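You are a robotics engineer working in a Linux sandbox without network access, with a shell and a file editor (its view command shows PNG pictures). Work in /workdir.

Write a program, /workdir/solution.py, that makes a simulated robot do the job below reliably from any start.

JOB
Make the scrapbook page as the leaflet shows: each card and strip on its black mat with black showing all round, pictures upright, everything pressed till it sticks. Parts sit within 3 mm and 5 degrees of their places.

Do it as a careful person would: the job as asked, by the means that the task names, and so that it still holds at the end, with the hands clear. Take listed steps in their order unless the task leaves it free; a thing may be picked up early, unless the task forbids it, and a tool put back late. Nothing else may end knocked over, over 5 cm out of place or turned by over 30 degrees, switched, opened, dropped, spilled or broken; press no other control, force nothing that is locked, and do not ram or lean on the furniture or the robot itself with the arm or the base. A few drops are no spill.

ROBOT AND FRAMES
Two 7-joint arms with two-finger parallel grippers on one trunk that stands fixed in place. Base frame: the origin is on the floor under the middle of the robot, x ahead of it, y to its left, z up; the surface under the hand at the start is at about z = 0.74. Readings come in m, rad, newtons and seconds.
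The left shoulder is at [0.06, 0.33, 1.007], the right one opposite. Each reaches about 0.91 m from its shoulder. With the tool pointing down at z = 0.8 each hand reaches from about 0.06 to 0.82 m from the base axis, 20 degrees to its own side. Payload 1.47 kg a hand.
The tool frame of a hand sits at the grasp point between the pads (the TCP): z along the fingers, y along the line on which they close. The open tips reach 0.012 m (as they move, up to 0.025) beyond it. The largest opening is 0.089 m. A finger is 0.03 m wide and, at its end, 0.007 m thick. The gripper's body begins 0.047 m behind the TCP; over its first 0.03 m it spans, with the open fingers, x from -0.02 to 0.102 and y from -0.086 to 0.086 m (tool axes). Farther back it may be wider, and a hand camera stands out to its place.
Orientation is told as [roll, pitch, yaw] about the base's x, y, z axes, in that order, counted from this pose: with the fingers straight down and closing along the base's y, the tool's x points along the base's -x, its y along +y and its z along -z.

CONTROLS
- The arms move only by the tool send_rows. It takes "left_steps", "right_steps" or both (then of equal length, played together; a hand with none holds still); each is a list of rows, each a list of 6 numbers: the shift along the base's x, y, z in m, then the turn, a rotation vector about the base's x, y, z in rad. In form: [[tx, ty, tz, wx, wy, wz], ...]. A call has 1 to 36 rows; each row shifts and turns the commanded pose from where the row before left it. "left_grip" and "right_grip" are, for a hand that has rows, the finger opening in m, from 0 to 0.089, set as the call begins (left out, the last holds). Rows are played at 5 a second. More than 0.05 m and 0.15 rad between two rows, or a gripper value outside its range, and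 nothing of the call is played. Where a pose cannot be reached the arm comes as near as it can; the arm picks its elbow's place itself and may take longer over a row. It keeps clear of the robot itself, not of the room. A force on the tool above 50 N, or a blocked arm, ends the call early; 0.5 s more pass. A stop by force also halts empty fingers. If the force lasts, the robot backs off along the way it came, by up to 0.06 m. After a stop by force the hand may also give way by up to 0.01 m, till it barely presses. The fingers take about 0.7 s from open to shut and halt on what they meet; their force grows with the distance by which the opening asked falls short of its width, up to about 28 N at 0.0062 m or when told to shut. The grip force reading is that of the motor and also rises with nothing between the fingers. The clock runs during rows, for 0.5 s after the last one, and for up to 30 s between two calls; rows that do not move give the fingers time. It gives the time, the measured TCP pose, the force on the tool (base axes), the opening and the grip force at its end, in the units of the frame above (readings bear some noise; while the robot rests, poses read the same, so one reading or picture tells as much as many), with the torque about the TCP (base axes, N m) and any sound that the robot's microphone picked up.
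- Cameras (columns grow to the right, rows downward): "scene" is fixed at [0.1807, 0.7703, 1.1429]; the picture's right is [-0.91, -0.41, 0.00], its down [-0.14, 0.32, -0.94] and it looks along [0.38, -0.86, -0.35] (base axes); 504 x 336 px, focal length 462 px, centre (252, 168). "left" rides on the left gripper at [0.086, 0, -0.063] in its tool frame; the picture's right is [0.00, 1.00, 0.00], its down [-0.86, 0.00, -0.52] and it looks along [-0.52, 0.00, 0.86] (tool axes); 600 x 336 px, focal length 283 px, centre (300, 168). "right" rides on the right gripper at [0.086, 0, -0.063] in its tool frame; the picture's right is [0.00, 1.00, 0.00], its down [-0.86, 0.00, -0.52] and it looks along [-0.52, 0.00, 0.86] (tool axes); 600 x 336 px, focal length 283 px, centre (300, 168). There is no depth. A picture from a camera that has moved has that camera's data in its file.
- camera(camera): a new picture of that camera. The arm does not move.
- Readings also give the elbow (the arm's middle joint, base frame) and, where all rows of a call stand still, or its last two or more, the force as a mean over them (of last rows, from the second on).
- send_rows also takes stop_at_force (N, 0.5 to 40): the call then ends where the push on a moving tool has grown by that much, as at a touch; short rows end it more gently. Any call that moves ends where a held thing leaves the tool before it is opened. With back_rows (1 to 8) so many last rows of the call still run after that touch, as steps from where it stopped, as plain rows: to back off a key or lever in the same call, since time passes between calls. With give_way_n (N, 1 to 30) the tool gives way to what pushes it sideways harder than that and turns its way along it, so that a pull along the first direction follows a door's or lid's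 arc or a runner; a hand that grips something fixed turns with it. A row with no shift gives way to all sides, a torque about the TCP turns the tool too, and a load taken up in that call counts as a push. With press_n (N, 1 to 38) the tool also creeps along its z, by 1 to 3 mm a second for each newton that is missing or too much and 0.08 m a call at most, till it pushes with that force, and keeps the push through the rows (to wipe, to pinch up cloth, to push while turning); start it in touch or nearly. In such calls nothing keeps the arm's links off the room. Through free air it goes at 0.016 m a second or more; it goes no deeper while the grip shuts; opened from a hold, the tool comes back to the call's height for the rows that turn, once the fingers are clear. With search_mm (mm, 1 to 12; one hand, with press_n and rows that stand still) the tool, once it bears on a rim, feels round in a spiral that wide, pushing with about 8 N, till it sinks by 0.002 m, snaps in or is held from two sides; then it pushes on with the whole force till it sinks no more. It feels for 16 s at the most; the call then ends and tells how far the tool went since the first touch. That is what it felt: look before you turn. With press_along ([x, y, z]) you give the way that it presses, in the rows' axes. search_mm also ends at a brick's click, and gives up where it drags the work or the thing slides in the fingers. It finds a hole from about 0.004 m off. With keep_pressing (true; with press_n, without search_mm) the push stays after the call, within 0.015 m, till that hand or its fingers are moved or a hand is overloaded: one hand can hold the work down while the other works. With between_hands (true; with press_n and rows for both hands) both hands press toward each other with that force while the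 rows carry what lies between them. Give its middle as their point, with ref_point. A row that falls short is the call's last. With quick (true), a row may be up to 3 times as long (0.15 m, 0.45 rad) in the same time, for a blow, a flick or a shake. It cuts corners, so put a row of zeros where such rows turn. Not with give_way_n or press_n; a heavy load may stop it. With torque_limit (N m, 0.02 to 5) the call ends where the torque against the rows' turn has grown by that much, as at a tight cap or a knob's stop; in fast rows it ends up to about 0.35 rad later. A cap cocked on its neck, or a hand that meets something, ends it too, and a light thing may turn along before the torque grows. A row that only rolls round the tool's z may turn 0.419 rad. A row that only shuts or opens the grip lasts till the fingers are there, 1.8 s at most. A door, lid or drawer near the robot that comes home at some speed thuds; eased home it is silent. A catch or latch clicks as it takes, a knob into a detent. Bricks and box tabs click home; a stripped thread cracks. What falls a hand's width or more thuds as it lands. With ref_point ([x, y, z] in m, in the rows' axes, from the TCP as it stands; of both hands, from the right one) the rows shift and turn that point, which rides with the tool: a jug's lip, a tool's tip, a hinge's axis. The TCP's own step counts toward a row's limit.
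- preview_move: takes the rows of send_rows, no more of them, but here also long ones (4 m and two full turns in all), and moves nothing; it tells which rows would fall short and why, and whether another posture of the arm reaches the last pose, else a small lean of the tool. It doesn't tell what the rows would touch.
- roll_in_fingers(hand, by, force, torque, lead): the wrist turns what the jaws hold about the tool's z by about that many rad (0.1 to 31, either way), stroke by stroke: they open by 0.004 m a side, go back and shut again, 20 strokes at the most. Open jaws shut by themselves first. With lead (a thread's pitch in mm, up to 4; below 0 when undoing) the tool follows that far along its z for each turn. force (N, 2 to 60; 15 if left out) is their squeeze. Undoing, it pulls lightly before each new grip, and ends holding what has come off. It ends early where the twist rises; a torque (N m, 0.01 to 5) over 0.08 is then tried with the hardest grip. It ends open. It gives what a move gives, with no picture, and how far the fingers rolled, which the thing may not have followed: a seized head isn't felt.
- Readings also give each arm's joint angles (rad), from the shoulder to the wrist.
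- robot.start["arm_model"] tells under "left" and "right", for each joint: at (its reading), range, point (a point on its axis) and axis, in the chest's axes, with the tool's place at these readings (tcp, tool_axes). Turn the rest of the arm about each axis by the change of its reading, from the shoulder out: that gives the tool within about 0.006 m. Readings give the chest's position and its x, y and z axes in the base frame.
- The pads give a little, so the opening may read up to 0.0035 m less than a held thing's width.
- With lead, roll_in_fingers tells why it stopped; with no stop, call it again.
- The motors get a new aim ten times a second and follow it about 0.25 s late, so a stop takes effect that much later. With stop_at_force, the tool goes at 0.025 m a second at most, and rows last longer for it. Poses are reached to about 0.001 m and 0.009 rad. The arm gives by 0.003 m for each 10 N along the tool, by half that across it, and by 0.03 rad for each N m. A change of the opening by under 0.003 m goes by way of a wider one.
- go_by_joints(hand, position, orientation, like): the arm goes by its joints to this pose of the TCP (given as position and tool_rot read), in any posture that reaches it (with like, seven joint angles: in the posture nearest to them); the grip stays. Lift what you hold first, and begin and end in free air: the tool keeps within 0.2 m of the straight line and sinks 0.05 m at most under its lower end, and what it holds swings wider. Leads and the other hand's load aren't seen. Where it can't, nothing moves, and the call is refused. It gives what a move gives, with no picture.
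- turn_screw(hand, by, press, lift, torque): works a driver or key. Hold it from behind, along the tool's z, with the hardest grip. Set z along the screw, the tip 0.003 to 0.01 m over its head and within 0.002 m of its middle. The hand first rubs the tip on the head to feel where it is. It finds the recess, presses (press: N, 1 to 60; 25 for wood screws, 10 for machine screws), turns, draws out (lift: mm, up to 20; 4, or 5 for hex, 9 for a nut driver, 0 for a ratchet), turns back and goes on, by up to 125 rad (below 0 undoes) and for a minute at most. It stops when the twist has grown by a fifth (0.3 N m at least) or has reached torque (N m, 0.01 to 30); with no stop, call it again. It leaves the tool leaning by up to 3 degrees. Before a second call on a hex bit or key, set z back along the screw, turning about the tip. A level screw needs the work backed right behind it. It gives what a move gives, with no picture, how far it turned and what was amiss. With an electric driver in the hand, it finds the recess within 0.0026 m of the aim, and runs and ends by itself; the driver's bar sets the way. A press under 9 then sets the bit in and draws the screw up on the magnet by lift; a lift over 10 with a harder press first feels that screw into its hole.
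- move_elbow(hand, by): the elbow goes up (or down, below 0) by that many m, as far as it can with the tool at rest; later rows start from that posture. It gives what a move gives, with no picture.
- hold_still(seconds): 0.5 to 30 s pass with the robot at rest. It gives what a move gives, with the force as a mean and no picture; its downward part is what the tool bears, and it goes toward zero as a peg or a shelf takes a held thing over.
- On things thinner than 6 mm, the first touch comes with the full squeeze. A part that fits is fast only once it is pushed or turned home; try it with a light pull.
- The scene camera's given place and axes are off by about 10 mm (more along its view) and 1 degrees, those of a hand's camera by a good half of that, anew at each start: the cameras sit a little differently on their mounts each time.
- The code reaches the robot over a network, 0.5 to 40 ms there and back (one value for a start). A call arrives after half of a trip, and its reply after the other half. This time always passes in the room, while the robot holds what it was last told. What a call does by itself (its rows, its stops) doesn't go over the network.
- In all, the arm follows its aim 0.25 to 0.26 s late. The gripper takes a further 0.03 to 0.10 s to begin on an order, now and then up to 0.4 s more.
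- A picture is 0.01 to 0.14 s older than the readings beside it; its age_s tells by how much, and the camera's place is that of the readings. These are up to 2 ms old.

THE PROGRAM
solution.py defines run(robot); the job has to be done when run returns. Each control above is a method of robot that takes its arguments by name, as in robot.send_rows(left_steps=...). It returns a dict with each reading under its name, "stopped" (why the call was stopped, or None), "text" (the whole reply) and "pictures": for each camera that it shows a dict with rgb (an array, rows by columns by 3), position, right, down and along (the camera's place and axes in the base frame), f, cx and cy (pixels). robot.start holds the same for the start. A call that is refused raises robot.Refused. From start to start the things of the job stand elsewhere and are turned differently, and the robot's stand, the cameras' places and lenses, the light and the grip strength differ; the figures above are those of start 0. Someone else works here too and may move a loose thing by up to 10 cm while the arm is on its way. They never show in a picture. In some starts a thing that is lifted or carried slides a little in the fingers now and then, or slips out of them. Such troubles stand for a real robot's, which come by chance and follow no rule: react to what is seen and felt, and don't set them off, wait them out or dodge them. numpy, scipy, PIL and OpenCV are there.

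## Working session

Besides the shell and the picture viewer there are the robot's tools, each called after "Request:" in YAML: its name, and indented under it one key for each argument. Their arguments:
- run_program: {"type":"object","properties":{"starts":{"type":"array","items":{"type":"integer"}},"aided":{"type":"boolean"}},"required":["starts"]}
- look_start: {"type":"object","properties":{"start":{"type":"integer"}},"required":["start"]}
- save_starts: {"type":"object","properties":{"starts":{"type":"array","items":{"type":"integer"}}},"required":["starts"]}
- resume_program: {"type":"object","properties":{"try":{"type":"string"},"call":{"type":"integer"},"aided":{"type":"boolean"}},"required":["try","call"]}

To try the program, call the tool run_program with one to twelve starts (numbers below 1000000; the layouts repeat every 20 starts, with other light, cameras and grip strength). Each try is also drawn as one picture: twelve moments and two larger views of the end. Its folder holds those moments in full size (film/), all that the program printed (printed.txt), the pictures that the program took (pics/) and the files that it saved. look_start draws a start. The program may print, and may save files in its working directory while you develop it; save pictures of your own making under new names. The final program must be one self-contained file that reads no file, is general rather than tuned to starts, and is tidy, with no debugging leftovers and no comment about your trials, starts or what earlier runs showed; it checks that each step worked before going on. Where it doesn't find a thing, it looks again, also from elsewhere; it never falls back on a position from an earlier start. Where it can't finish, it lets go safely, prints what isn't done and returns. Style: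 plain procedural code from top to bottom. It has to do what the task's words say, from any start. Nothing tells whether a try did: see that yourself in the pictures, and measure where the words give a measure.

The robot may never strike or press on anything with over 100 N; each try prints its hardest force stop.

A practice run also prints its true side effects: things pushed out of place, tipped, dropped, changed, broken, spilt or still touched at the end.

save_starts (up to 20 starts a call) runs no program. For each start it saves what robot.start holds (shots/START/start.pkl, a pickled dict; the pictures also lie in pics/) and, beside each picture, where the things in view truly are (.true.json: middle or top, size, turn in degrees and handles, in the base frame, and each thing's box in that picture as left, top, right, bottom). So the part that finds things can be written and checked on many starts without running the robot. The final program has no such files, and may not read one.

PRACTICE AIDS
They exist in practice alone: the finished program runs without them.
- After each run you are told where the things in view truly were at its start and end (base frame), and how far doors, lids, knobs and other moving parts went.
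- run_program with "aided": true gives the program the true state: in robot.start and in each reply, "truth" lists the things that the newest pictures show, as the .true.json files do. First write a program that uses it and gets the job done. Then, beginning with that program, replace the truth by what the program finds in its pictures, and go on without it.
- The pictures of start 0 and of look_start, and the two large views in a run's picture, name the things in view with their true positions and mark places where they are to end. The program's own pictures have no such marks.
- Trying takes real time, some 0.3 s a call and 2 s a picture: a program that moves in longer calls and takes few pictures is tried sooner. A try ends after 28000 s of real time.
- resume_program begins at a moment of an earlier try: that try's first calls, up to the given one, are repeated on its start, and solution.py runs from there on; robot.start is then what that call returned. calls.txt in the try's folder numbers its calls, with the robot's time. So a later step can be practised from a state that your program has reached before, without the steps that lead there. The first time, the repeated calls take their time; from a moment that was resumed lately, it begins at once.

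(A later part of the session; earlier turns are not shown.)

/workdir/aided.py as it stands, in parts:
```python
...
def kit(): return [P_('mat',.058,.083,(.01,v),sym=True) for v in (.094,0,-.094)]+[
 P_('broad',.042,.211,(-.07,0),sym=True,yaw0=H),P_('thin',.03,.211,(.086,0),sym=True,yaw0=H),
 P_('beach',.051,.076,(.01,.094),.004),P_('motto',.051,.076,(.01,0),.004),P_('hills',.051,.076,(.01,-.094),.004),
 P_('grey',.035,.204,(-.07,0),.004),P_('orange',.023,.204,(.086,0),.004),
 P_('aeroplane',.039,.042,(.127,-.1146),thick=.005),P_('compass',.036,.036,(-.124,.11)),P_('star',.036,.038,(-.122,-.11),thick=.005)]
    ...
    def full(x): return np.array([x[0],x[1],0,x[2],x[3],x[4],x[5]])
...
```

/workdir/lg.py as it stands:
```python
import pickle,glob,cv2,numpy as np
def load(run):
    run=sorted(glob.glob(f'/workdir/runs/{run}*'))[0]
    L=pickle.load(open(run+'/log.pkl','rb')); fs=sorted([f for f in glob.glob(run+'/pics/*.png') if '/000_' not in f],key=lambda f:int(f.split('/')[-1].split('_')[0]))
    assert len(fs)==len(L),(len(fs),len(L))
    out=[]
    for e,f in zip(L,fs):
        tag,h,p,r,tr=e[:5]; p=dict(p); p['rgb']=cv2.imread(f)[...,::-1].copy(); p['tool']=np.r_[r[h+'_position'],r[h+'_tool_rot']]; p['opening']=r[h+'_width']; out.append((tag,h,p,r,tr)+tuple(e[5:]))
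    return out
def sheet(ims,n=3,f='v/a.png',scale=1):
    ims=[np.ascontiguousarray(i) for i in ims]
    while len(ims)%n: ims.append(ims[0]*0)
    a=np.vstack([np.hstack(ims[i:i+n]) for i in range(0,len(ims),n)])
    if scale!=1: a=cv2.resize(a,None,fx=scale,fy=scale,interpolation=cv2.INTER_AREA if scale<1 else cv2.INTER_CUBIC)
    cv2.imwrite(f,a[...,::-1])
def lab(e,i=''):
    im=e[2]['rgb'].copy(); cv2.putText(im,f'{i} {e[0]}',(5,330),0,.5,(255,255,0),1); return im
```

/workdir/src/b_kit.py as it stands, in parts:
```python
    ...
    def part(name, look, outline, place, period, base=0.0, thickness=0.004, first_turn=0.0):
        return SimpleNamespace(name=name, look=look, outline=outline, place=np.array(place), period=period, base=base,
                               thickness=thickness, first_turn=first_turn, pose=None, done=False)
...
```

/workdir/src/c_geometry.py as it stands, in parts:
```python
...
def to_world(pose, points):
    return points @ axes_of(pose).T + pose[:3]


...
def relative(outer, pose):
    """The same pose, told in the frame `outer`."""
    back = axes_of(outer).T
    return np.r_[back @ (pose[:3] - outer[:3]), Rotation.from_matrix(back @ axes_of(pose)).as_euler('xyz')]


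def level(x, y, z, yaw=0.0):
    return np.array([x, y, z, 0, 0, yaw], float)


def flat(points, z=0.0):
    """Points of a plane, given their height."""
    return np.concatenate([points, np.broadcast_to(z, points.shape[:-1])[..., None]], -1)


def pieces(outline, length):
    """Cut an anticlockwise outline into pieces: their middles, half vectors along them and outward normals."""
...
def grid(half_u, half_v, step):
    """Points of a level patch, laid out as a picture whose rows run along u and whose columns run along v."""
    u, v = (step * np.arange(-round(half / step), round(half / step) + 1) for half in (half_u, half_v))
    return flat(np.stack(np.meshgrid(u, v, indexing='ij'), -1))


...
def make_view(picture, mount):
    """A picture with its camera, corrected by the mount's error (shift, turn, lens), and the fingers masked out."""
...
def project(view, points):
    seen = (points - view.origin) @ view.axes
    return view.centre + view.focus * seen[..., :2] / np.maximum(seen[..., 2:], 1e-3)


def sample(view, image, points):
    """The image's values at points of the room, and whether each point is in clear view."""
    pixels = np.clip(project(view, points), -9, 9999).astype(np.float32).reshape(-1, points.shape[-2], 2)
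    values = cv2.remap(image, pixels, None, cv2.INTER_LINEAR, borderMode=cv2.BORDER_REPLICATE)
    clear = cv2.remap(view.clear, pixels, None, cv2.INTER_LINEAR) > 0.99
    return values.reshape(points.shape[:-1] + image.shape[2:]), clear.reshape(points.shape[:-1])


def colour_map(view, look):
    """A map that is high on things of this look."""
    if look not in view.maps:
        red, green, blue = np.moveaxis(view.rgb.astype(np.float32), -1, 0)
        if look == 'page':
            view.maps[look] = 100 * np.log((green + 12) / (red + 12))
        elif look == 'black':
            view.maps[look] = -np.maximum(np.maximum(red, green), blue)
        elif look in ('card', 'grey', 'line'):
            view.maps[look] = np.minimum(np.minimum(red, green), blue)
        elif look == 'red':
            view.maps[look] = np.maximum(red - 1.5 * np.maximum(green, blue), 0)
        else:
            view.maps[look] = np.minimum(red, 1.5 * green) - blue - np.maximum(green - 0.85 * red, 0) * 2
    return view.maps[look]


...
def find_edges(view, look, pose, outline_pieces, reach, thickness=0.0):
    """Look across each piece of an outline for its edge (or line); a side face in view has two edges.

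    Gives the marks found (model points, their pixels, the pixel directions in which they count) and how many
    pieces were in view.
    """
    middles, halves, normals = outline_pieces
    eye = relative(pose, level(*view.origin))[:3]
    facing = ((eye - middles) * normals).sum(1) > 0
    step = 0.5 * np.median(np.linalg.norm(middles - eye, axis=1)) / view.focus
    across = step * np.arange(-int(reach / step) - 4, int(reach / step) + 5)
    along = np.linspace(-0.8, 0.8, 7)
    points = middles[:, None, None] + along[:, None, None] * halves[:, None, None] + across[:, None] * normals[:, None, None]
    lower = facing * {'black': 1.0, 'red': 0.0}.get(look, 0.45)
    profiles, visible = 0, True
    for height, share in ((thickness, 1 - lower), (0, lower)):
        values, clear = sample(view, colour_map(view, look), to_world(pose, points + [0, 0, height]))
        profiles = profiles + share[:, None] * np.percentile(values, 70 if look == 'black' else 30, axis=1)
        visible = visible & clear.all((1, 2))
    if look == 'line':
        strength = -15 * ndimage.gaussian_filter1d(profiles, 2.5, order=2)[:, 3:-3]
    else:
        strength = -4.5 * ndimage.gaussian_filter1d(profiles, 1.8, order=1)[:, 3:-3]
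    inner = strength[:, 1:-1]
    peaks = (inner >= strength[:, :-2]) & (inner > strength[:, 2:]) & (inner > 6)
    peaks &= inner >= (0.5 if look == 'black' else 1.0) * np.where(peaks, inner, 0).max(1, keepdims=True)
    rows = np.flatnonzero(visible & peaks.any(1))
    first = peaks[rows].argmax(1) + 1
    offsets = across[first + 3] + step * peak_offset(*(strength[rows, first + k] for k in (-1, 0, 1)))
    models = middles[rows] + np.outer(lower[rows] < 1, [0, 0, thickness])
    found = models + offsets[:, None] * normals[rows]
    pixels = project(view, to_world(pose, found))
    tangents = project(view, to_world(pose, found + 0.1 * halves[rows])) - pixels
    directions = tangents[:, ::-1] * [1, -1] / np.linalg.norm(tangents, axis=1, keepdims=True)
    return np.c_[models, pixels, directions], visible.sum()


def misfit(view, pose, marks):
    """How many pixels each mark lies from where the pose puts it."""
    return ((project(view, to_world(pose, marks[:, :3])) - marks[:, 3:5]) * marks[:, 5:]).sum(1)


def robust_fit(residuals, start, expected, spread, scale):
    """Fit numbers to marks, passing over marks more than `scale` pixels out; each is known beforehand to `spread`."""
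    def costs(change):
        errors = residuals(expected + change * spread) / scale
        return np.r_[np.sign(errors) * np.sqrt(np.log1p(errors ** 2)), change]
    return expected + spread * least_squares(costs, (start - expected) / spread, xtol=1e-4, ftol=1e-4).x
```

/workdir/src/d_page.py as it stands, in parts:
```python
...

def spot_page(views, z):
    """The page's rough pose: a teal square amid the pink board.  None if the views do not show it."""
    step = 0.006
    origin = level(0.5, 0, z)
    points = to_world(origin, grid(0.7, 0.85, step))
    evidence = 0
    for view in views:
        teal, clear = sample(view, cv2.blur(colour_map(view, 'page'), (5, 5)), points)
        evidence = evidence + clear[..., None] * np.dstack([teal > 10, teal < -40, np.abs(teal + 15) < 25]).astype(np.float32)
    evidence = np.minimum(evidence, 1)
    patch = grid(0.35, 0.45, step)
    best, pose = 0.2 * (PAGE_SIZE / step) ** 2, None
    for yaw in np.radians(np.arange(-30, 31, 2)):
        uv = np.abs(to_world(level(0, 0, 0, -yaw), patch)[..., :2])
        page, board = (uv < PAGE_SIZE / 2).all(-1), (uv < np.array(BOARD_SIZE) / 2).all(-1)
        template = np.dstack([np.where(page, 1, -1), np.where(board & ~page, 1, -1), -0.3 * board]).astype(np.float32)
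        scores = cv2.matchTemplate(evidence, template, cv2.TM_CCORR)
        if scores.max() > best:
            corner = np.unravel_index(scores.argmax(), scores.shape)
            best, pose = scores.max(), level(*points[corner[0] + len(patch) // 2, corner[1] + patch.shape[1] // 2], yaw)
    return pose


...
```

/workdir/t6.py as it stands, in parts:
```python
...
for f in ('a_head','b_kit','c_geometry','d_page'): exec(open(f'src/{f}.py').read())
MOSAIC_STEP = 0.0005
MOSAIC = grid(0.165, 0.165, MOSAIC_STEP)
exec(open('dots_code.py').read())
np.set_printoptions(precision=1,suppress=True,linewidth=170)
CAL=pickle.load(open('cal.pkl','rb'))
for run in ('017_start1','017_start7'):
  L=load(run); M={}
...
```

```bash
cd /workdir; python3 - <<'E'
s=open('src/d_page.py').read()
s=s.replace("\ndef spot_page","\nMOSAIC_STEP = 0.0005\nMOSAIC = grid(0.165, 0.165, MOSAIC_STEP)\n\n\ndef spot_page",1)
s+='\n\n'+open('dots_code.py').read()
open('src/d_page.py','w').write(s)
E
cat > src/e_parts.py <<'E'

# ---------------------------------------------------------------- seeing the parts

def outline_pieces(part):
    return pieces(part.outline, 0.009 if len(part.outline) == 4 else 0.006)


def spot_part(part, view, near, radius, turn):
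    """The likeliest level poses of a part within this radius and turn of a pose, by its outline; the best first."""
    size = np.linalg.norm(part.outline, axis=1).max()
    step = 0.0016 if size > 0.03 else 0.0008
    half = int(size / step) + 2
    points = grid(radius + half * step, radius + half * step, step) + near[:3]
    values, clear = sample(view, colour_map(view, part.look), points + [0, 0, part.thickness])
    slopes = np.dstack([ndimage.gaussian_filter(values, 1.1, order) for order in ((1, 0), (0, 1))])
    clear = ndimage.binary_erosion(clear, iterations=2)
    slopes *= (clear / (np.linalg.norm(slopes, axis=-1) + 4))[..., None]
    middles, _, normals = pieces(part.outline, step)
    best = np.full((len(points) - 2 * half,) * 2, -1.0)
    yaws = np.zeros_like(best)
    turn = min(turn, part.period / 2) if part.look != 'card' else min(turn, QUARTER)
    for yaw in near[5] + np.linspace(-turn, turn, 1 if part.look == 'tan' else 2 * int(turn * size / step / 1.5) + 3):
        spin = level(0, 0, 0, yaw)
        cells = tuple(np.int32((to_world(spin, middles)[:, :2] / step).round()).T + half)
        template = np.zeros((2 * half + 1, 2 * half + 1, 2), np.float32)
        template[cells] = -to_world(spin, normals)[:, :2]
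        scores = cv2.matchTemplate(slopes, template, cv2.TM_CCORR) / np.linalg.norm(template, axis=-1).sum()
        yaws[scores > best] = yaw
        best = np.maximum(best, scores)
    peaks = np.argwhere((best == ndimage.maximum_filter(best, 9)) & (best > 0.2))
    peaks = peaks[np.argsort(-best[tuple(peaks.T)])][:6]
    return [level(*points[row + half, column + half], yaws[row, column]) for row, column in peaks]


def fit_part(part, views, pose, spread, reaches=(0.004, 0.002, 0.0012)):
    """Fit a part's outline to its edges.  Gives the pose, and the share of the outline that each view bears out."""
    outline, rough = outline_pieces(part), pose
    for reach in reaches:
        found = [find_edges(view, part.look, pose, outline, reach, part.thickness) for view in views]
        pose = robust_fit(lambda pose: np.concatenate([misfit(view, pose, marks) for view, (marks, _) in zip(views, found)]),
                          pose, rough, spread, reach * 400)
    shares = [(np.abs(misfit(view, pose, marks)) < 1.2).sum() / max(visible, 0.5 * len(outline[0]))
              for view, (marks, visible) in zip(views, found)]
    return pose, min(shares)
E
cat > t7.py <<'E'
from lg import *
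import time,sys
for f in ('a_head','b_kit','c_geometry','d_page','e_parts'): exec(open(f'src/{f}.py').read())
np.set_printoptions(precision=1,suppress=True,linewidth=170)
CAL=pickle.load(open('cal.pkl','rb'))
K={p.name.split()[0] if 'mat' not in p.name else 'mat':p for p in kit()}
RUNS=['016']+['017_start%d'%i for i in (0,1,3,7,8,15)]
def truth(e,n,near):
    c=[t for t in e[4] if n+' ' in t['name']+' ']
    if not c: return None,0
    t=min(c,key=lambda t:np.hypot(*(np.array(t['centre'][:2])-near[:2])))
    p=level(*t['centre'][:2],t['centre'][2]-K[n].thickness/2,np.radians(t['yaw'])+QUARTER)
    if n=='star': p[:3]=to_world(p,np.array([-.0019,0,0]))
    return p,t['tilt']
def draw(v,part,p,im=None,col=(255,255,0)):
    im=v.rgb.copy() if im is None else im
    cv2.polylines(im,[np.int32(project(v,to_world(p,flat(part.outline,part.thickness)))*16)],True,col,1,cv2.LINE_AA,4); return im
if __name__=='__main__':
  R={}; bad=[]
  for run in RUNS:
    L=load(run)
    for i,e in enumerate(L):
      if not e[0].startswith(('look','hover','above','placed')): continue
      tag,n=e[0].split(); part=K[n]; m,pg=CAL[run,e[1]]; v=make_view(e[2],m); p,tilt=truth(e,n,e[2]['tool'])
      if p is None or tilt: continue
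      P=[t for t in L[0][4] if 'album' in t['name']][0]['centre']; p[:2]+=pg[:2]-P[:2]
      t=time.time(); c=spot_part(part,v,p+[.004,-.005,0,0,0,.05],.015,.2)
      if not c: print('none',run,i,e[0]); continue
      q,sh=fit_part(part,[v],c[0],np.array([.005,.005,.005,.01,.01,.05])); d=relative(p,q)*[1e3,1e3,1e3,57.3,57.3,57.3]
      if n=='compass': d[5]=0
      R.setdefault((n,tag),[]).append(np.r_[d,sh*10,time.time()-t])
      if sh<.7 or abs(d[:3]).max()>3: bad.append((run,i,e[0],d,round(sh,2),draw(v,part,q)))
  for k,a in R.items(): a=np.array(a); print(*k,len(a),np.median(a,0),'sd',1.48*np.median(abs(a-np.median(a,0)),0)[:6],'minshare %.1f'%a[:,6].min())
  for b in bad: print(*b[:5])
  sheet([b[5] for b in bad[:12]])
E
python3 t7.py
```

```text
none 017_start8 96 look star
mat look 28 [ 0.1 -0.4 -0.9  0.1  0.  -0.1 10.   0.1] sd [0.2 0.3 0.5 0.1 0.1 0.2] minshare 7.7
mat hover 28 [ 0.1 -0.4 -0.7  0.1  0.  -0.1 10.   0.1] sd [0.2 0.3 0.3 0.1 0.1 0.2] minshare 6.3
mat above 15 [ 0.2  0.3 -0.3 -0.1 -0.   0.1 10.   0.1] sd [0.6 1.3 0.4 0.4 0.2 0.3] minshare 8.8
mat placed 22 [ 0.1 -0.8 -0.7  0.2  0.  -0.  10.   0.1] sd [0.4 0.7 0.3 0.2 0.1 0.3] minshare 10.0
broad look 8 [-0.   0.3 -0.3 -0.  -0.   0.1 10.   0.2] sd [0.3 0.1 0.6 0.1 0.  0.2] minshare 9.1
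broad hover 8 [ 0.   0.2 -0.4 -0.3 -0.   0.1  9.3  0.2] sd [0.3 0.7 0.2 0.1 0.  0.2] minshare 9.0
broad above 3 [ 0.3 -1.1 -0.7 -0.   0.1  0.2  7.5  0.2] sd [0.1 0.6 0.3 0.1 0.  0.2] minshare 6.8
broad placed 7 [ 0.   0.1 -0.5  0.1 -0.   0.2 10.   0.2] sd [0.3 0.1 0.6 0.1 0.1 0.3] minshare 10.0
thin look 8 [ 0.1  0.3 -0.4 -0.1 -0.   0.1 10.   0.2] sd [0.1 0.2 0.5 0.1 0.  0.2] minshare 9.6
thin hover 8 [ 0.   0.5 -0.6 -0.4  0.   0.1  9.2  0.2] sd [0.3 0.4 0.3 0.1 0.  0.1] minshare 8.8
thin above 8 [-0.  -0.1 -0.7  0.  -0.   0.2  7.3  0.2] sd [0.5 0.6 0.8 0.1 0.  0.4] minshare 5.8
thin placed 8 [-0.1  0.4 -0.6  0.1  0.   0.2 10.   0.2] sd [0.3 0.3 0.4 0.1 0.  0.5] minshare 10.0
beach look 16 [ 0.1  0.2  0.6 -0.2  0.   0.2 10.   0.1] sd [0.3 0.5 1.1 0.3 0.  0.2] minshare 10.0
beach hover 16 [ 0.   0.   0.   0.1 -0.1  0.2 10.   0.1] sd [0.5 0.4 0.4 0.1 0.1 0.1] minshare 10.0
beach placed 8 [ 0.1 -0.3  0.5  0.1 -0.   0.1 10.   0.1] sd [0.5 0.7 0.4 0.2 0.1 0.2] minshare 10.0
motto look 7 [-0.1  0.3  0.7  0.2 -0.   0.  10.   0.1] sd [0.1 0.5 0.9 0.1 0.  0.2] minshare 10.0
motto hover 7 [-0.4  0.1  0.1  0.1 -0.  -0.  10.   0.1] sd [0.1 0.6 0.4 0.1 0.  0.2] minshare 10.0
motto above 5 [-0.1  0.2  0.3 -0.1  0.   0.1 10.   0.1] sd [0.3 0.7 0.5 0.1 0.1 0.3] minshare 10.0
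motto placed 7 [ 0.1  0.2  0.7  0.3 -0.   0.1 10.   0.1] sd [0.4 0.4 0.7 0.  0.1 0.1] minshare 10.0
hills look 7 [-0.2  0.2  0.8  0.1  0.  -0.1 10.   0.1] sd [0.2 0.3 0.7 0.1 0.  0.2] minshare 10.0
hills hover 7 [-0.2  0.1  0.3  0.1 -0.1 -0.  10.   0.1] sd [0.4 0.5 0.3 0.1 0.1 0.2] minshare 10.0
hills above 4 [-6.9  0.   0.3  0.1  0.3 -0.4  8.2  0.1] sd [0.3 0.2 0.5 0.  0.  0.2] minshare 7.5
hills placed 7 [ 0.3  0.3  0.6  0.2 -0.1 -0.1 10.   0.1] sd [0.4 0.6 0.4 0.1 0.1 0.2] minshare 10.0
grey look 8 [-0.   0.1  0.7 -0.3 -0.   0.1 10.   0.2] sd [0.2 0.1 0.7 0.2 0.1 0.2] minshare 9.6
grey hover 8 [ 0.1  0.2  0.2  0.1 -0.   0.  10.   0.2] sd [0.2 0.1 0.3 0.1 0.  0.2] minshare 10.0
grey above 8 [-0.1 -0.1  0.3  0.2  0.   0.   6.7  0.2] sd [0.2 0.4 0.6 0.1 0.1 0.3] minshare 6.3
grey placed 7 [-0.1  0.   0.5 -0.2  0.   0.1 10.   0.2] sd [0.4 0.2 0.4 0.  0.1 0.2] minshare 8.9
orange look 8 [-0.   0.1  2.3 -0.6 -0.   0.1 10.   0.2] sd [0.1 0.3 0.7 0.5 0.  0.1] minshare 10.0
orange hover 8 [ 0.1  0.5  1.3  0.2 -0.   0.1 10.   0.2] sd [0.2 0.3 1.2 0.2 0.  0.1] minshare 10.0
orange above 8 [ 0.1 -2.6  1.1  0.1 -0.   0.2  5.8  0.2] sd [0.2 3.8 1.2 0.1 0.  0.2] minshare 5.4
orange placed 8 [-0.3 -0.2  2.4 -0.4 -0.   0.2  9.5  0.2] sd [0.2 0.5 1.4 0.8 0.  0.1] minshare 7.5
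aeroplane look 21 [-0.   0.  -3.   0.  -0.   0.3 10.   0.1] sd [0.3 2.1 1.2 0.2 0.  0.3] minshare 8.7
aeroplane hover 21 [-0.1 -0.5 -1.1 -0.   0.   0.2 10.   0.1] sd [0.3 1.6 1.6 0.3 0.1 0.3] minshare 9.7
aeroplane above 13 [-0.  -0.4 -0.9  0.2 -0.   0.1 10.   0.1] sd [0.3 0.8 0.4 0.1 0.1 0.2] minshare 8.8
aeroplane placed 16 [-0.   1.4 -2.6  0.2 -0.   0.3 10.   0.1] sd [0.2 1.3 0.8 0.3 0.1 0.4] minshare 10.0
compass look 7 [-0.2 -1.6  4.  -0.   0.   0.  10.   0.1] sd [0.3 0.8 1.5 0.  0.  0. ] minshare 10.0
compass hover 7 [ 0.1 -1.   1.5  0.2  0.   0.  10.   0.1] sd [0.3 0.6 0.9 0.  0.1 0. ] minshare 10.0
compass above 6 [ 0.1 -1.6  1.7  0.1 -0.1  0.   9.5  0.1] sd [0.5 0.4 0.6 0.1 0.2 0. ] minshare 9.0
compass placed 7 [ 0.1 -2.1  2.8  0.3 -0.   0.   9.5  0.1] sd [0.6 0.2 0.1 0.2 0.  0. ] minshare 8.5
star look 18 [ 0.4  2.6  5.8 -0.1 -0.  -0.4 10.   0.1] sd [0.2 2.4 4.9 0.  0.  0.3] minshare 9.5
star hover 19 [ 0.4  1.1  1.9  0.1  0.  -0.4 10.   0.1] sd [0.3 2.3 3.2 0.2 0.1 0.2] minshare 9.0
star placed 5 [ 0.1  0.5  2.4  0.  -0.   0.2  9.5  0.1] sd [0.1 2.7 1.  0.1 0.  0.2] minshare 9.0
beach above 3 [-0.1 -0.2 -0.5  0.1  0.1  0.5 10.   0.1] sd [0.2 0.2 0.1 0.  0.  0. ] minshare 6.5
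star above 5 [ 0.   0.4  0.7  0.  -0.1  0.2  9.3  0.1] sd [0.2 0.3 0.9 0.1 0.1 0.1] minshare 6.7
016 36 hover mat [ 2.2 -1.  -1.1  0.3 -0.1 -0.4] 0.63
016 62 above thin [ 0.3 -0.  -0.1 -0.1  0.   0. ] 0.58
016 83 above hills [-7.3  0.2  0.8  0.1  0.3 -0.4] 0.8
016 90 above grey [0.1 0.3 0.3 0.2 0.1 0.1] 0.67
016 97 above orange [ 0.2  0.   1.8  0.1 -0.   0.2] 0.62
016 108 look compass [ 0.  -1.6  3.5 -0.   0.   0. ] 1.0
016 115 look star [-0.3  3.7  6.9 -0.2  0.  -0.1] 1.0
016 116 hover star [-0.7  2.9  3.8 -0.4 -0.   0. ] 1.0
016 120 placed star [-0.5  3.4  5.5 -0.3 -0.1 -0.1] 0.9
017_start0 38 above mat [ 1.8  5.5  2.5 -0.1 -0.1  0.1] 0.89
017_start0 52 above thin [-0.4 -1.  -1.1  0.2 -0.   0.3] 0.69
017_start0 65 above beach [-6.6 -0.2 -0.4  0.1  0.1  0. ] 0.65
017_start0 79 above hills [-7.1 -0.   0.5  0.1  0.3  0.1] 0.85
017_start0 93 above orange [ 0.1 -0.4  1.7  0.2 -0.   0.2] 0.54
017_start0 96 look orange [-0.1  0.5  3.1  1.1  0.1  0.1] 1.0
017_start0 99 above orange [ 0.6  5.5  0.6 -0.1 -0.   0.2] 0.62
017_start0 108 placed aeroplane [-0.2  2.5 -3.2  0.2 -0.   0.2] 1.0
017_start0 116 look compass [ 0.2 -2.2  5.3 -0.   0.   0. ] 1.0
017_start1 64 above hills [-6.7 -0.6 -0.3  0.1  0.3 -0.4] 0.85
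017_start1 71 above grey [-0.2 -0.6  0.5  0.2 -0.   0. ] 0.67
017_start1 78 above orange [-0.3 -0.1  2.   0.1 -0.   0.4] 0.58
017_start1 89 look compass [-0.4 -1.4  4.  -0.  -0.   0. ] 1.0
017_start3 48 above broad [ 0.3 -0.7  0.4 -0.   0.1  0.4] 0.68
017_start3 55 above thin [ 0.2 -0.9  0.6  0.1 -0.  -0.3] 0.58
017_start3 104 above grey [-0.1 -0.2 -0.2  0.1 -0.1 -0.4] 0.67
017_start3 109 above grey [-0.1  0.1 -0.3  0.3  0.1 -0.1] 0.67
017_start3 116 above orange [ 0.2 -6.3 -0.3 -0.1 -0.  -0.1] 0.58
017_start3 126 look aeroplane [ 0.2 -1.5 -4.9 -0.  -0.   0.4] 1.0
017_start3 140 look aeroplane [-0.1 -1.5 -3.1 -0.1 -0.   0.1] 1.0
017_start3 144 look aeroplane [-0.2 -2.1 -3.3 -0.1 -0.   0. ] 1.0
017_start3 151 look aeroplane [-0.  -1.5 -3.  -0.1  0.   0.3] 1.0
017_start3 162 look star [ 0.3 -6.5 12.7  0.3 -0.1 -0.1] 1.0
017_start3 167 placed star [ 0.1 -3.   4.5  0.1 -0.   0. ] 0.95
017_start7 35 above mat [ 1.2  6.   3.7 -0.1  0.  -0.3] 0.88
017_start7 89 above grey [-0.1 -0.3 -0.3  0.3  0.1  0.4] 0.63
017_start7 96 above orange [-0.8 -4.9  0.1  0.3  0.   0.6] 0.54
017_start7 98 placed orange [ 0.3  0.2  6.7  1.2 -0.   0.3] 0.89
017_start7 105 placed aeroplane [ 0.3  1.9 -3.1  0.3 -0.1  0.6] 1.0
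017_start7 106 look aeroplane [ 0.3  1.7 -3.7  0.2 -0.   0.6] 1.0
017_start7 109 look aeroplane [ 0.3  1.6 -4.   0.1 -0.   0.5] 1.0
017_start7 115 look aeroplane [-0.4  1.5 -3.9  0.1 -0.   0.4] 1.0
017_start7 120 placed aeroplane [-0.1  1.9 -3.   0.3 -0.1  0.5] 1.0
017_start7 121 look aeroplane [ 0.4  1.9 -3.8  0.2  0.   0.5] 1.0
017_start7 127 look aeroplane [-0.8  1.  -3.9  0.2 -0.   0.6] 1.0
017_start7 133 look aeroplane [-0.7  1.5 -3.8  0.2 -0.   0.3] 1.0
017_start7 138 placed aeroplane [-0.2  1.2 -3.6  0.4 -0.   0.6] 1.0
017_start7 139 look compass [-0.3 -2.   4.6 -0.  -0.   0. ] 1.0
017_start7 142 above compass [-1.5 -7.3  5.   0.3  0.1  0. ] 0.9
017_start7 146 look star [ 0.4 -7.7 15.3  0.3 -0.   0.4] 1.0
017_start7 147 hover star [-0.1 -3.   2.   0.4 -0.1  0.4] 0.95
017_start7 150 look star [ 0.2  4.4  9.5 -0.1 -0.  -0.7] 1.0
017_start7 151 hover star [ 0.6  3.4  5.   0.1  0.  -0.5] 0.9
017_start7 153 look star [ 0.4  4.5  9.6 -0.1 -0.  -0.6] 1.0
017_start7 154 hover star [ 1.1  4.   5.6 -0.1 -0.  -0.5] 0.95
017_start7 156 look star [ 0.5  4.1  9.1 -0.1 -0.  -0.6] 1.0
017_start7 157 hover star [-0.2  3.8  4.6 -0.1  0.1 -0.4] 0.9
017_start7 159 look star [ 0.3  4.7 10.  -0.1 -0.  -0.6] 1.0
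017_start7 160 hover star [ 0.6  3.9  5.6 -0.   0.  -0.5] 0.9
017_start7 162 look star [ 0.3  4.3  9.3 -0.1 -0.  -0.7] 1.0
017_start7 163 hover star [ 0.6  3.8  5.6  0.   0.1 -0.4] 0.9
017_start7 165 look star [ 0.3  4.2  9.1 -0.1  0.  -0.6] 1.0
017_start7 166 hover star [ 1.1  4.   6.2 -0.   0.1 -0.4] 0.9
017_start8 78 above orange [-0.1 -6.6  2.3  0.1  0.   0.1] 0.69
017_start8 80 placed orange [-0.8 -0.6  8.2  0.7 -0.   0.3] 0.9
017_start8 87 placed aeroplane [ 0.   2.5 -4.   0.2  0.  -0. ] 1.0
017_start8 89 look compass [-0.2 -2.6  5.5  0.1  0.   0. ] 1.0
017_start8 92 above compass [ 0.3 -8.4  6.9  0.5  0.   0. ] 1.0
017_start8 94 placed compass [-0.2 -1.7  3.1  0.5 -0.1  0. ] 0.95
017_start8 97 hover star [ 0.6 -7.1  8.3  0.3 -0.1  0.2] 1.0
017_start8 99 above star [ 0.3 -6.4  4.  -0.  -0.  -3.1] 0.67
017_start8 101 look star [ 0.7  2.2  4.4 -0.1  0.  -0.4] 1.0
017_start8 104 look star [ 0.7  2.2  4.4 -0.1 -0.  -0.4] 0.95
017_start8 107 look star [ 0.6  2.6  4.3 -0.1 -0.  -0.5] 1.0
017_start8 110 look star [ 0.5  2.5  4.2 -0.1 -0.  -0.5] 0.95
017_start8 113 look star [ 0.4  2.6  4.6 -0.1  0.  -0.4] 0.95
017_start8 116 look star [ 0.5  2.5  4.7 -0.1 -0.  -0.4] 1.0
017_start15 62 above thin [ 0.3 -0.1 -0.1  0.1 -0.  -0. ] 0.65
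017_start15 83 above hills [-6.8  0.1  0.   0.1  0.2 -0.7] 0.75
017_start15 90 above grey [-0.4 -6.2  1.8  0.3 -0.  -0.1] 0.78
017_start15 92 placed grey [ 1.  -0.2  7.2 -0.5 -0.  -0.1] 0.89
017_start15 97 above orange [ 0.1 -5.   0.5  0.  -0.  -0.3] 0.54
017_start15 107 look aeroplane [ 0.  -1.4 -3.2 -0.2 -0.  -0.2] 1.0
017_start15 121 look star [ 0.6 -1.8  4.   0.1 -0.   0.1] 0.95
```

```bash
cd /workdir; cat > t8.py <<'E'
from t7 import *
ims=[]
for run,i in (('017_start8',96),('017_start8',97),('017_start8',99),('017_start7',146),('017_start7',150),('017_start8',92),('017_start7',142),('017_start8',89),('017_start3',116),('017_start8',78),('017_start8',80),('017_start15',90)):
    e=load(run)[i]; tag,n=e[0].split(); part=K[n]; m,pg=CAL[run,e[1]]; v=make_view(e[2],m); p,tilt=truth(e,n,e[2]['tool'])
    c=to_world(p,np.array([0,0,.004]))
    if n in('orange','grey'): c=to_world(p,np.array([0,.09*np.sign(relative(p,level(*v.origin))[1]),.004]))
    px=tuple(map(float,project(v,c)))
    for im in (v.rgb,np.dstack([np.clip(colour_map(v,part.look)+60,0,255).astype('u1')]*3)):
        ims.append(cv2.resize(cv2.getRectSubPix(im,(110,110),px),(220,220),interpolation=cv2.INTER_NEAREST))
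sheet(ims,8)
E
python3 t8.py
```

```text
(no output)
```

View /workdir/v/a.png

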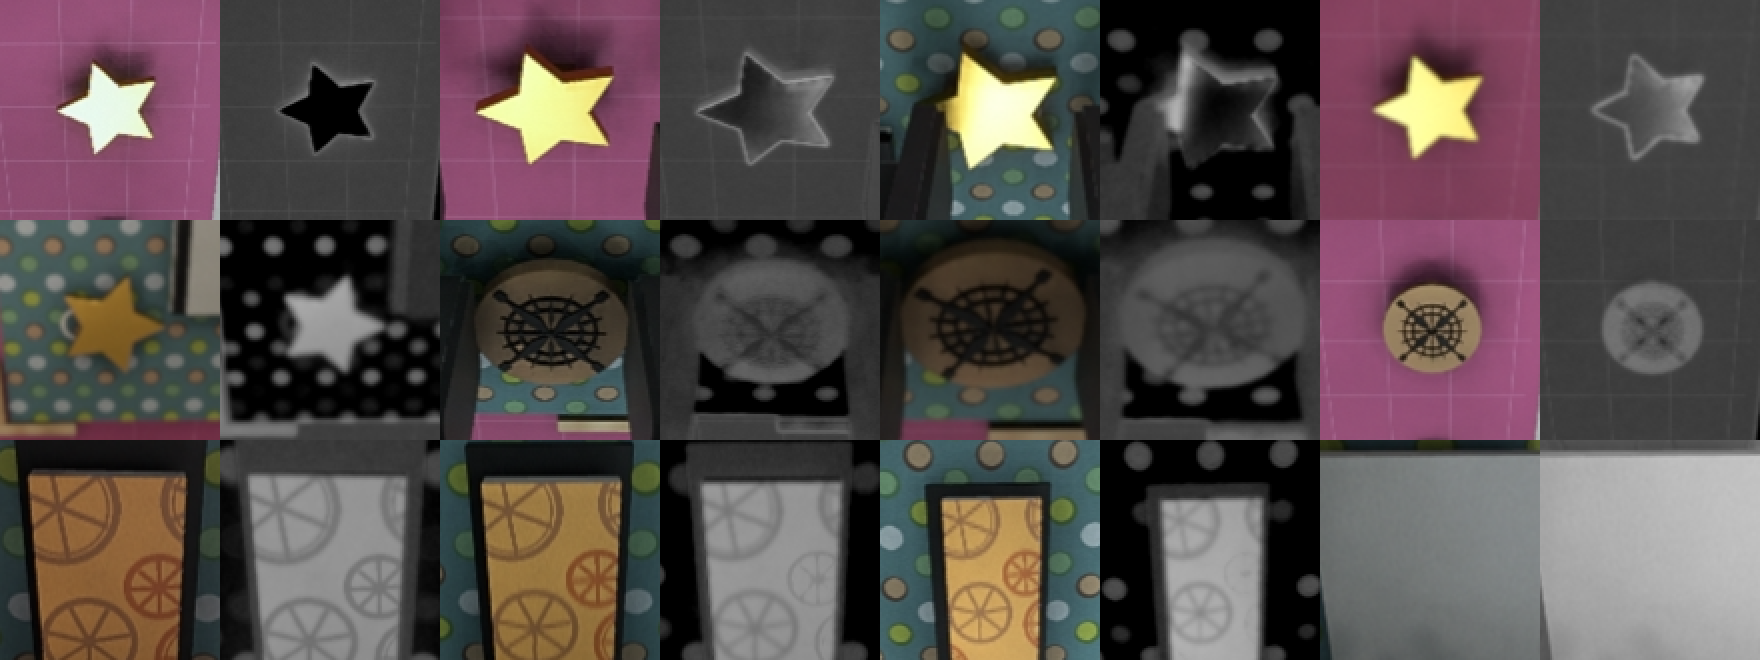

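```bash
cd /workdir; python3 - <<'E'
s=open('src/c_geometry.py').read()
s=s.replace("np.minimum(red, 1.5 * green) - blue - np.maximum(green - 0.85 * red, 0) * 2","np.minimum(red, 1.4 * green) - 0.6 * blue")
s=s.replace("{'black': 1.0, 'red': 0.0}.get(look, 0.45)","{'black': 1.0, 'red': 0.0, 'orange': 0.0}.get(look, 0.45)")
open('src/c_geometry.py','w').write(s)
s=open('src/e_parts.py').read()
s=s.replace("+ 4))[..., None]","+ 7))[..., None]")
s=s.replace("""    best = np.full(""","""    normals /= np.sqrt(np.abs(normals).sum(0) + 1e-9)
    best = np.full(""")
a=s.index('def fit_part')
s=s[:a]+'''def fit_part(part, views, pose, spread, reaches=(0.004, 0.002, 0.0012)):
    """Fit a part's outline to its edges, which blur may swell by part of a pixel.

    Gives the pose, and the share of the outline that bears it out, on the worse of its two axes.
    """
    outline = outline_pieces(part)
    rough = numbers = np.r_[pose, 0]
    for reach in reaches:
        found = [find_edges(view, part.look, numbers[:6], outline, reach, part.thickness) for view in views]

        def residuals(numbers):
            return np.concatenate([misfit(view, numbers[:6], marks) + numbers[6] for view, (marks, _) in zip(views, found)])
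        numbers = robust_fit(residuals, numbers, rough, np.r_[spread, 0.3 if len(part.outline) == 4 else 1], reach * 400)
    marks, visible = (np.concatenate(column) for column in zip(*found))
    borne_out = np.abs(marks[np.abs(residuals(numbers)) < 1.2, 7:]).sum(0)
    return numbers[:6], (borne_out / np.maximum(np.abs(visible).sum(0), 0.33 * len(views) * np.abs(outline[2][:, :2]).sum(0))).min()
'''
open('src/e_parts.py','w').write(s)
s=open('src/c_geometry.py').read()
s=s.replace("return np.c_[models, pixels, directions], visible.sum()","return np.c_[models, pixels, directions, normals[rows, :2]], normals[visible, :2]")
s=s.replace("marks[:, 5:]).sum(1)","marks[:, 5:7]).sum(1)")
s=s.replace("""    Gives the marks found (model points, their pixels, the pixel directions in which they count) and how many
    pieces were in view.""","""    Gives the marks found (model points, their pixels, the pixel directions in which they count, their normals)
    and the normals of all pieces in view.""")
open('src/c_geometry.py','w').write(s)
s=open('t7.py').read()
s=s.replace("q,sh=fit_part(part,[v],c[0],np.array([.005,.005,.005,.01,.01,.05]));","q,sh=max((fit_part(part,[v],k,np.array([.005,.005,.002,.01,.01,.05])) for k in c[:3]),key=lambda r:r[1]);")
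s=s.replace("for k,a in R.items(): a=np.array(a); print(*k,len(a),np.median(a,0),'sd',1.48*np.median(abs(a-np.median(a,0)),0)[:6],'minshare %.1f'%a[:,6].min())","for k,a in R.items():\n    a=np.array(a)[:,[0,1,2,5,6]]\n    if k[1] in('above','placed'): print(*k,len(a),np.median(a,0),'sd',a.std(0)[:4],'minshare %.1f'%a[:,4].min())")
s=s.replace("for b in bad:","for b in bad[:25]:")
open('t7.py','w').write(s)
E
python3 t7.py
```

```text
mat above 15 [ 0.2  0.3 -0.2  0.1 10. ] sd [0.5 1.8 1.  0.3] minshare 5.1
mat placed 22 [ 0.1 -0.8 -0.7 -0.  10. ] sd [0.4 0.5 0.4 0.3] minshare 10.0
broad above 3 [ 0.3 -1.1 -0.6  0.2  8.9] sd [0.1 0.4 0.5 0.1] minshare 8.0
broad placed 7 [ 0.  -0.  -0.   0.1 10. ] sd [0.3 0.3 0.8 0.3] minshare 10.0
thin above 8 [ 0.  -0.1 -0.5  0.2  9.6] sd [0.4 0.5 0.4 0.4] minshare 7.2
thin placed 8 [-0.1  0.2 -0.   0.2 10. ] sd [0.3 0.3 0.2 0.4] minshare 10.0
beach placed 8 [ 0.1 -0.3  0.3  0.1 10. ] sd [0.4 0.4 0.3 0.2] minshare 10.0
motto above 5 [-0.   0.2  0.2  0.1  6. ] sd [6.  0.6 0.4 0.4] minshare 3.8
motto placed 7 [ 0.1  0.1  0.5  0.1 10. ] sd [0.3 0.4 0.4 0.3] minshare 10.0
hills above 4 [-6.9  0.   0.2 -0.4  6.1] sd [0.2 0.3 0.3 0.3] minshare 5.6
hills placed 7 [ 0.3  0.2  0.3 -0.1 10. ] sd [0.4 0.4 0.5 0.2] minshare 10.0
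grey above 8 [-0.1 -0.1  0.2  0.   9.2] sd [0.3 0.4 0.4 0.3] minshare 8.6
grey placed 7 [-0.1  0.2 -0.1  0.1 10. ] sd [0.6 0.2 1.  0.2] minshare 8.8
orange above 8 [ 0.1 -0.2  0.2  0.2  8.6] sd [0.3 0.2 0.5 0.2] minshare 7.2
orange placed 8 [-0.3  0.   0.1  0.2 10. ] sd [0.2 0.3 0.3 0.2] minshare 10.0
aeroplane above 13 [-0.  -0.6 -0.8  0.1  9.4] sd [0.3 0.6 0.3 0.2] minshare 8.2
aeroplane placed 16 [-0.1  0.2 -1.1  0.2 10. ] sd [0.4 0.8 0.4 0.3] minshare 10.0
compass above 6 [ 0.  -0.3  0.4  0.   8.6] sd [0.4 0.2 0.3 0. ] minshare 8.1
compass placed 7 [ 0. -0. -0.  0. 10.] sd [0.3 0.4 0.1 0. ] minshare 9.2
star placed 5 [ 0.1 -0.3 -0.1  0.1 10. ] sd [0.2 0.3 0.1 0.3] minshare 10.0
beach above 3 [-0.  -0.3 -0.5  0.5  7.6] sd [0.1 0.4 0.  0.2] minshare 5.7
star above 5 [ 0.   0.5 -0.2  0.1 10. ] sd [0.2 0.3 0.2 0.2] minshare 10.0
016 32 look mat [ 0.4 -0.6 -1.4  0.2  0.   0.3] 0.61
016 35 look mat [ 0.3 -0.5 -1.1  0.6  0.1 -0.6] 0.61
016 36 hover mat [ 2.2 -0.8 -0.9  0.4 -0.1 -0.3] 0.39
016 76 above motto [11.6  0.4  0.9 -0.1 -0.  -0.6] 0.6
016 83 above hills [-7.3  0.1  0.6  0.   0.3 -0.4] 0.56
017_start0 38 above mat [ 0.8  3.8  0.4 -1.6 -0.6  0.7] 1.0
017_start0 79 above hills [-7.1 -0.1  0.4  0.   0.3  0.1] 0.67
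017_start1 50 above beach [-0.1 -0.3 -0.5  0.3  0.   0.6] 0.57
017_start1 57 above motto [12.3 -1.   0.1  0.  -0.2  0.6] 0.6
017_start1 64 above hills [-6.7 -0.6 -0.2  0.1  0.3 -0.4] 0.67
017_start7 35 above mat [ 1.1  5.7  3.3 -0.4 -0.  -0.2] 0.51
017_start7 75 above motto [-0.6  0.2  1.  -0.1 -0.1  0.3] 0.57
017_start15 76 above motto [-0.1  0.7  0.2 -0.1  0.  -0.1] 0.38
017_start15 83 above hills [-6.8  0.1  0.1  0.1  0.1 -0.7] 0.56
```

```bash
cd /workdir; cat > t8.py <<'E'
from t7 import *
ims=[]
for run,i in (('016',76),('016',83),('017_start15',76),('017_start1',50),('017_start0',38),('017_start7',35),('016',36),('016',32)):
    e=load(run)[i]; tag,n=e[0].split(); part=K[n]; m,pg=CAL[run,e[1]]; v=make_view(e[2],m); p,tilt=truth(e,n,e[2]['tool'])
    q,sh=fit_part(part,[v],p,np.array([.002,.002,.002,.01,.01,.05]),(.002,.0012)); mk,vis=find_edges(v,part.look,q,outline_pieces(part),.0012,.004)
    print(run,i,sh,len(mk),len(vis),relative(p,q)*1000)
    im=np.clip(v.rgb*1.5+(1-v.clear[...,None])*[0,0,50],0,255).astype('u1'); c=np.int32(project(v,to_world(p,np.zeros(3))))-[105,112]
    im=cv2.resize(cv2.getRectSubPix(im,(211,211),tuple(map(float,c+105))),None,fx=2,fy=2)
    for k,r in zip(mk,misfit(v,q,mk)): cv2.circle(im,tuple(np.int32((k[3:5]-c+.5)*2)),2,(0,255,0) if abs(r)<1.2 else (255,0,0),-1)
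    ims.append(im)
sheet(ims,4)
E
python3 t8.py
```

```text
016 76 0.5681818181818181 15 15 [-1.4  0.2  0.8 -3.1  2.2 -8.2]
016 83 0.5681818181818181 15 15 [-1.1 -0.7  0.  -6.6 -1.3  4.4]
017_start15 76 0.3787878787878788 14 14 [ 0.1  1.6  0.2 -2.3  0.2 -0.8]
017_start1 50 0.5681818181818181 15 15 [-1.  -0.7 -0.5  4.5  0.1  9.8]
017_start0 38 1.0 19 19 [ 1.3 -0.5 -0.9  6.3 -1.6 -2.2]
017_start7 35 1.0 18 18 [-0.1  1.3 -0.5 -5.2 -0.5 -3.2]
016 36 0.3888888888888889 20 30 [ 1.  -1.  -0.7  7.2 -2.  -5.9]
016 32 0.6111111111111112 23 30 [-0.7 -0.8 -1.3  3.2  0.8  5.3]
```

View /workdir/v/a.png

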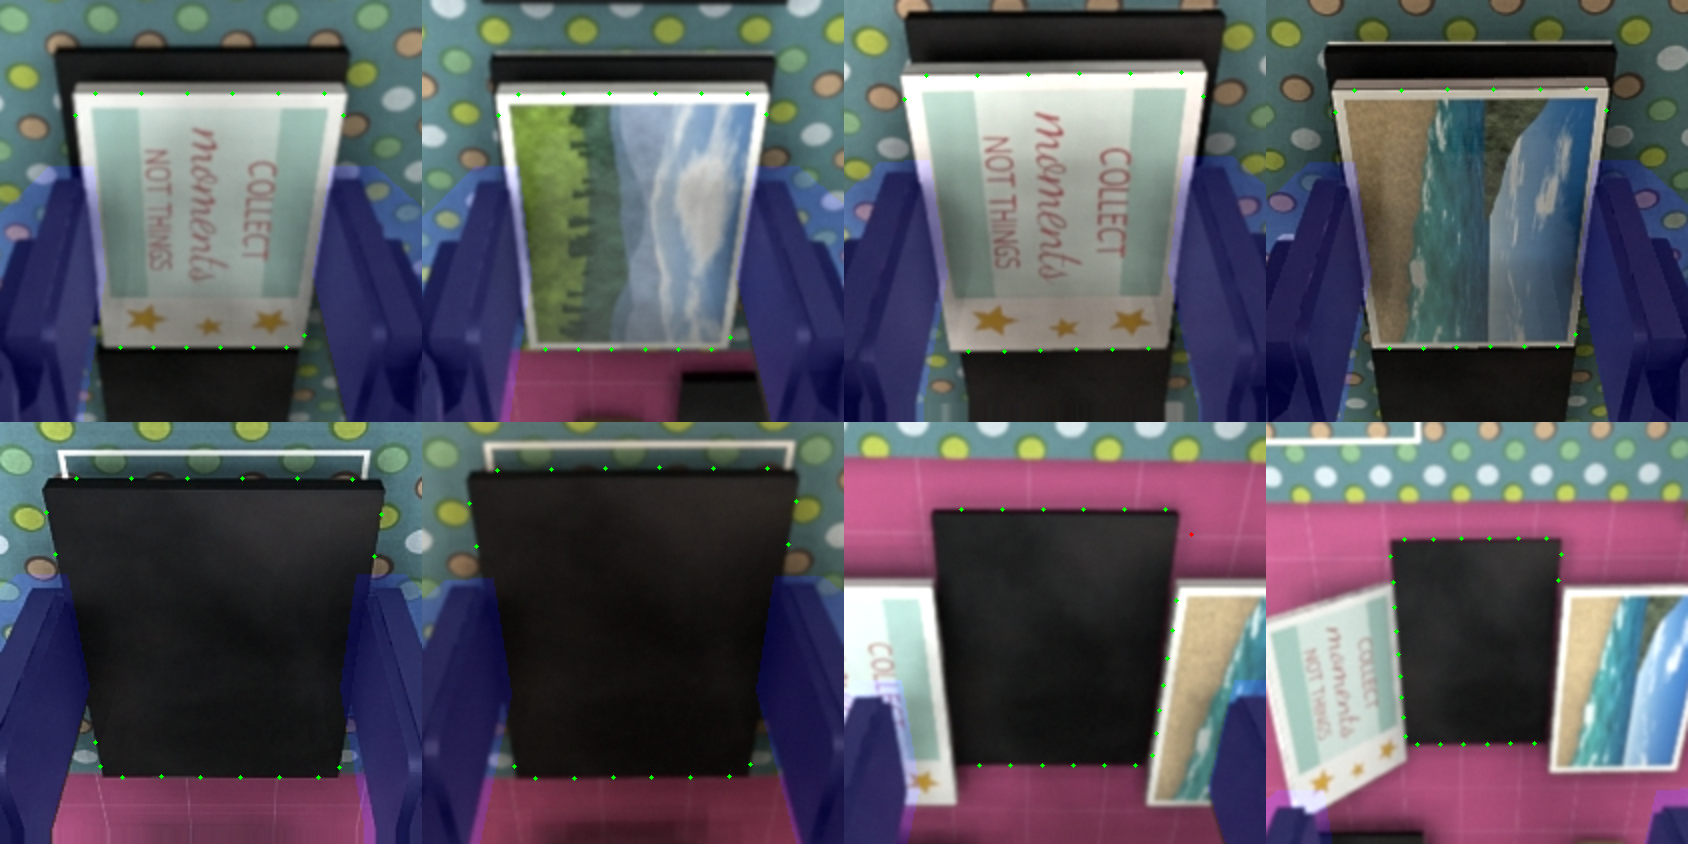

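```bash
cd /workdir; python3 - <<'E'
s=open('src/c_geometry.py').read()
s=s.replace("""    inner = strength[:, 1:-1]
    peaks = (inner >= strength[:, :-2]) & (inner > strength[:, 2:]) & (inner > 6)
    peaks &= inner >= (0.5 if look == 'black' else 1.0) * np.where(peaks, inner, 0).max(1, keepdims=True)
""","""    inner = strength[:, 1:-1]
    peaks = (inner >= strength[:, :-2]) & (inner > strength[:, 2:]) & (inner > 6)
    rank = peaks * inner / (10 - profiles[:, 4:-4] if look == 'black' else 1)
    peaks &= rank >= (0.6 if look == 'black' else 1.0) * rank.max(1, keepdims=True)
""")
open('src/c_geometry.py','w').write(s)
E
cat > t9.py <<'E'
from t7 import *
np.set_printoptions(precision=2)
PR=np.array([(0.015,0.012),(-0.018,0.012),(0.0,0.012),(0.0145,-0.0305),(-0.0145,-0.0305)])
R={}
for run in RUNS:
    for i,e in enumerate(load(run)):
      if not e[0].startswith(('look','hover','above','placed','survey')): continue
      for n in ('beach','motto','hills','compass','grey','orange','star','aeroplane','mat'):
        if n not in e[0] and e[0]!='survey': continue
        part=K[n]; m,pg=CAL[run,e[1]]; v=make_view(e[2],m); p,tilt=truth(e,n,e[2]['tool'])
        if p is None or tilt: continue
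        q,sh=fit_part(part,[v],p,np.array([.002,.002,.002,.01,.01,.05]))
        if sh<.55: continue
        if part.look=='card':
          for f in (1,-1):
            c,_=sample(v,v.rgb.astype('f4'),to_world(q,flat(PR*f,.004)[:,None,None]+grid(.002,.002,.001))); c=np.log(c.mean((1,2))+10)
            R.setdefault((n,f),[]).append((c[:,[0,2]]-c[:,1:2]).ravel())
        else:
            pts=flat(part.outline*np.linspace(.2,.85,8)[:,None,None],part.thickness); c,cl=sample(v,v.rgb.astype('f4'),to_world(q,pts))
            if cl.any(): R.setdefault((n,0),[]).append(np.median(c[cl],0))
        if n=='compass':
            a=np.linspace(0,2*np.pi,120,endpoint=False); pts=flat(np.stack([np.cos(a),np.sin(a)],-1)*np.linspace(.013,.0165,6)[:,None,None],.004)
            g,cl=sample(v,np.log(v.rgb[...,0].astype('f4')+10),to_world(q,pts)); g=g.mean(0); z=sum(0 for _ in ())
            t=np.linspace(-.78,.78,157); sc=[sum(np.cos(k*(a-x-np.pi/4))@-g for k in (4,8,12)) for x in t]
            R.setdefault(('ang',0),[]).append([np.degrees(t[np.argmax(sc)]+q[5]-p[5]),np.degrees(np.angle(g@np.exp(4j*a))/4+q[5]-p[5])])
for k,a in R.items():
    a=np.array(a)
    if k[1]: print(k,len(a),a.mean(0),'sd',a.std(0).max().round(2))
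    else: print(k,len(a),a.mean(0),a.min(0),a.max(0),a.std(0))
E
python3 t9.py
```

```text
('compass', 0) 34 [71.03 58.95 47.05] [27.39 22.36 19.38] [113.48  98.07  79.62] [25.42 21.49 17.01]
('ang', 0) 34 [0.17 0.49] [-0.01 -0.62] [1.14 3.75] [0.3  0.86]
('grey', 0) 38 [129.99 134.59 130.68] [87.34 87.42 79.58] [169.89 185.81 182.82] [21.31 24.4  24.91]
('orange', 0) 39 [156.6  114.41  67.  ] [100.25  73.27  45.8 ] [213.08 168.84  99.43] [26.65 22.63 13.55]
('star', 0) 55 [164.85 137.57  65.63] [109.84  83.51  29.97] [254.9  254.84 232.98] [50.09 55.46 45.56]
('beach', 1) 50 [-0.06  0.07  0.11 -0.19 -0.36  0.13 -0.24  0.21 -0.33 -0.04] sd 0.22
('beach', -1) 50 [ 0.03 -0.1  -0.29  0.25 -0.35  0.14  0.11 -0.19 -0.26  0.21] sd 0.2
('motto', 1) 32 [-0.09 -0.05 -0.14 -0.05  0.06 -0.03  0.11 -0.24  0.11 -0.25] sd 0.04
('motto', -1) 32 [-0.11 -0.05 -0.14 -0.06  0.02 -0.04 -0.1  -0.04 -0.11 -0.05] sd 0.03
('hills', 1) 32 [ 0.02 -0.02 -0.15 -0.59 -0.16  0.09 -0.07  0.07 -0.17 -0.27] sd 0.08
('hills', -1) 32 [-0.14 -0.52 -0.14  0.14 -0.13  0.03 -0.16 -0.64 -0.12  0.12] sd 0.08
('mat', 0) 99 [20.35 19.67 19.53] [9.85 9.17 8.29] [30.29 31.22 32.43] [4.4  4.68 5.01]
('aeroplane', 0) 77 [112.02  49.55  48.  ] [64.6  24.01 21.68] [174.1   87.93  87.16] [21.97 12.82 13.4 ]
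```

```bash
cd /workdir; cat > t10.py <<'E'
from t7 import *
L=load('017_start1'); ims=[]
for i,(u0,v0) in ((89,(-.04,.27)),(96,(-.04,.27)),(102,(-.04,-.25)),(103,(0,-.27))):
    e=L[i]; m,pg=CAL['017_start1',e[1]]; v=make_view(e[2],m)
    G=grid(.14,.14,.0005)[::-1,::-1]
    im=cv2.remap(v.rgb,project(v,G+[pg[0]+u0,pg[1]+v0,.754]).astype('f4'),None,cv2.INTER_CUBIC)
    im=np.clip(im*1.3,0,255).astype('u1')
    for k in range(0,561,40): im[k,::4]=255; im[::4,k]=255
    ims.append(im)
sheet(ims[:3],3)
E
python3 t10.py
```

```text
(no output)
```

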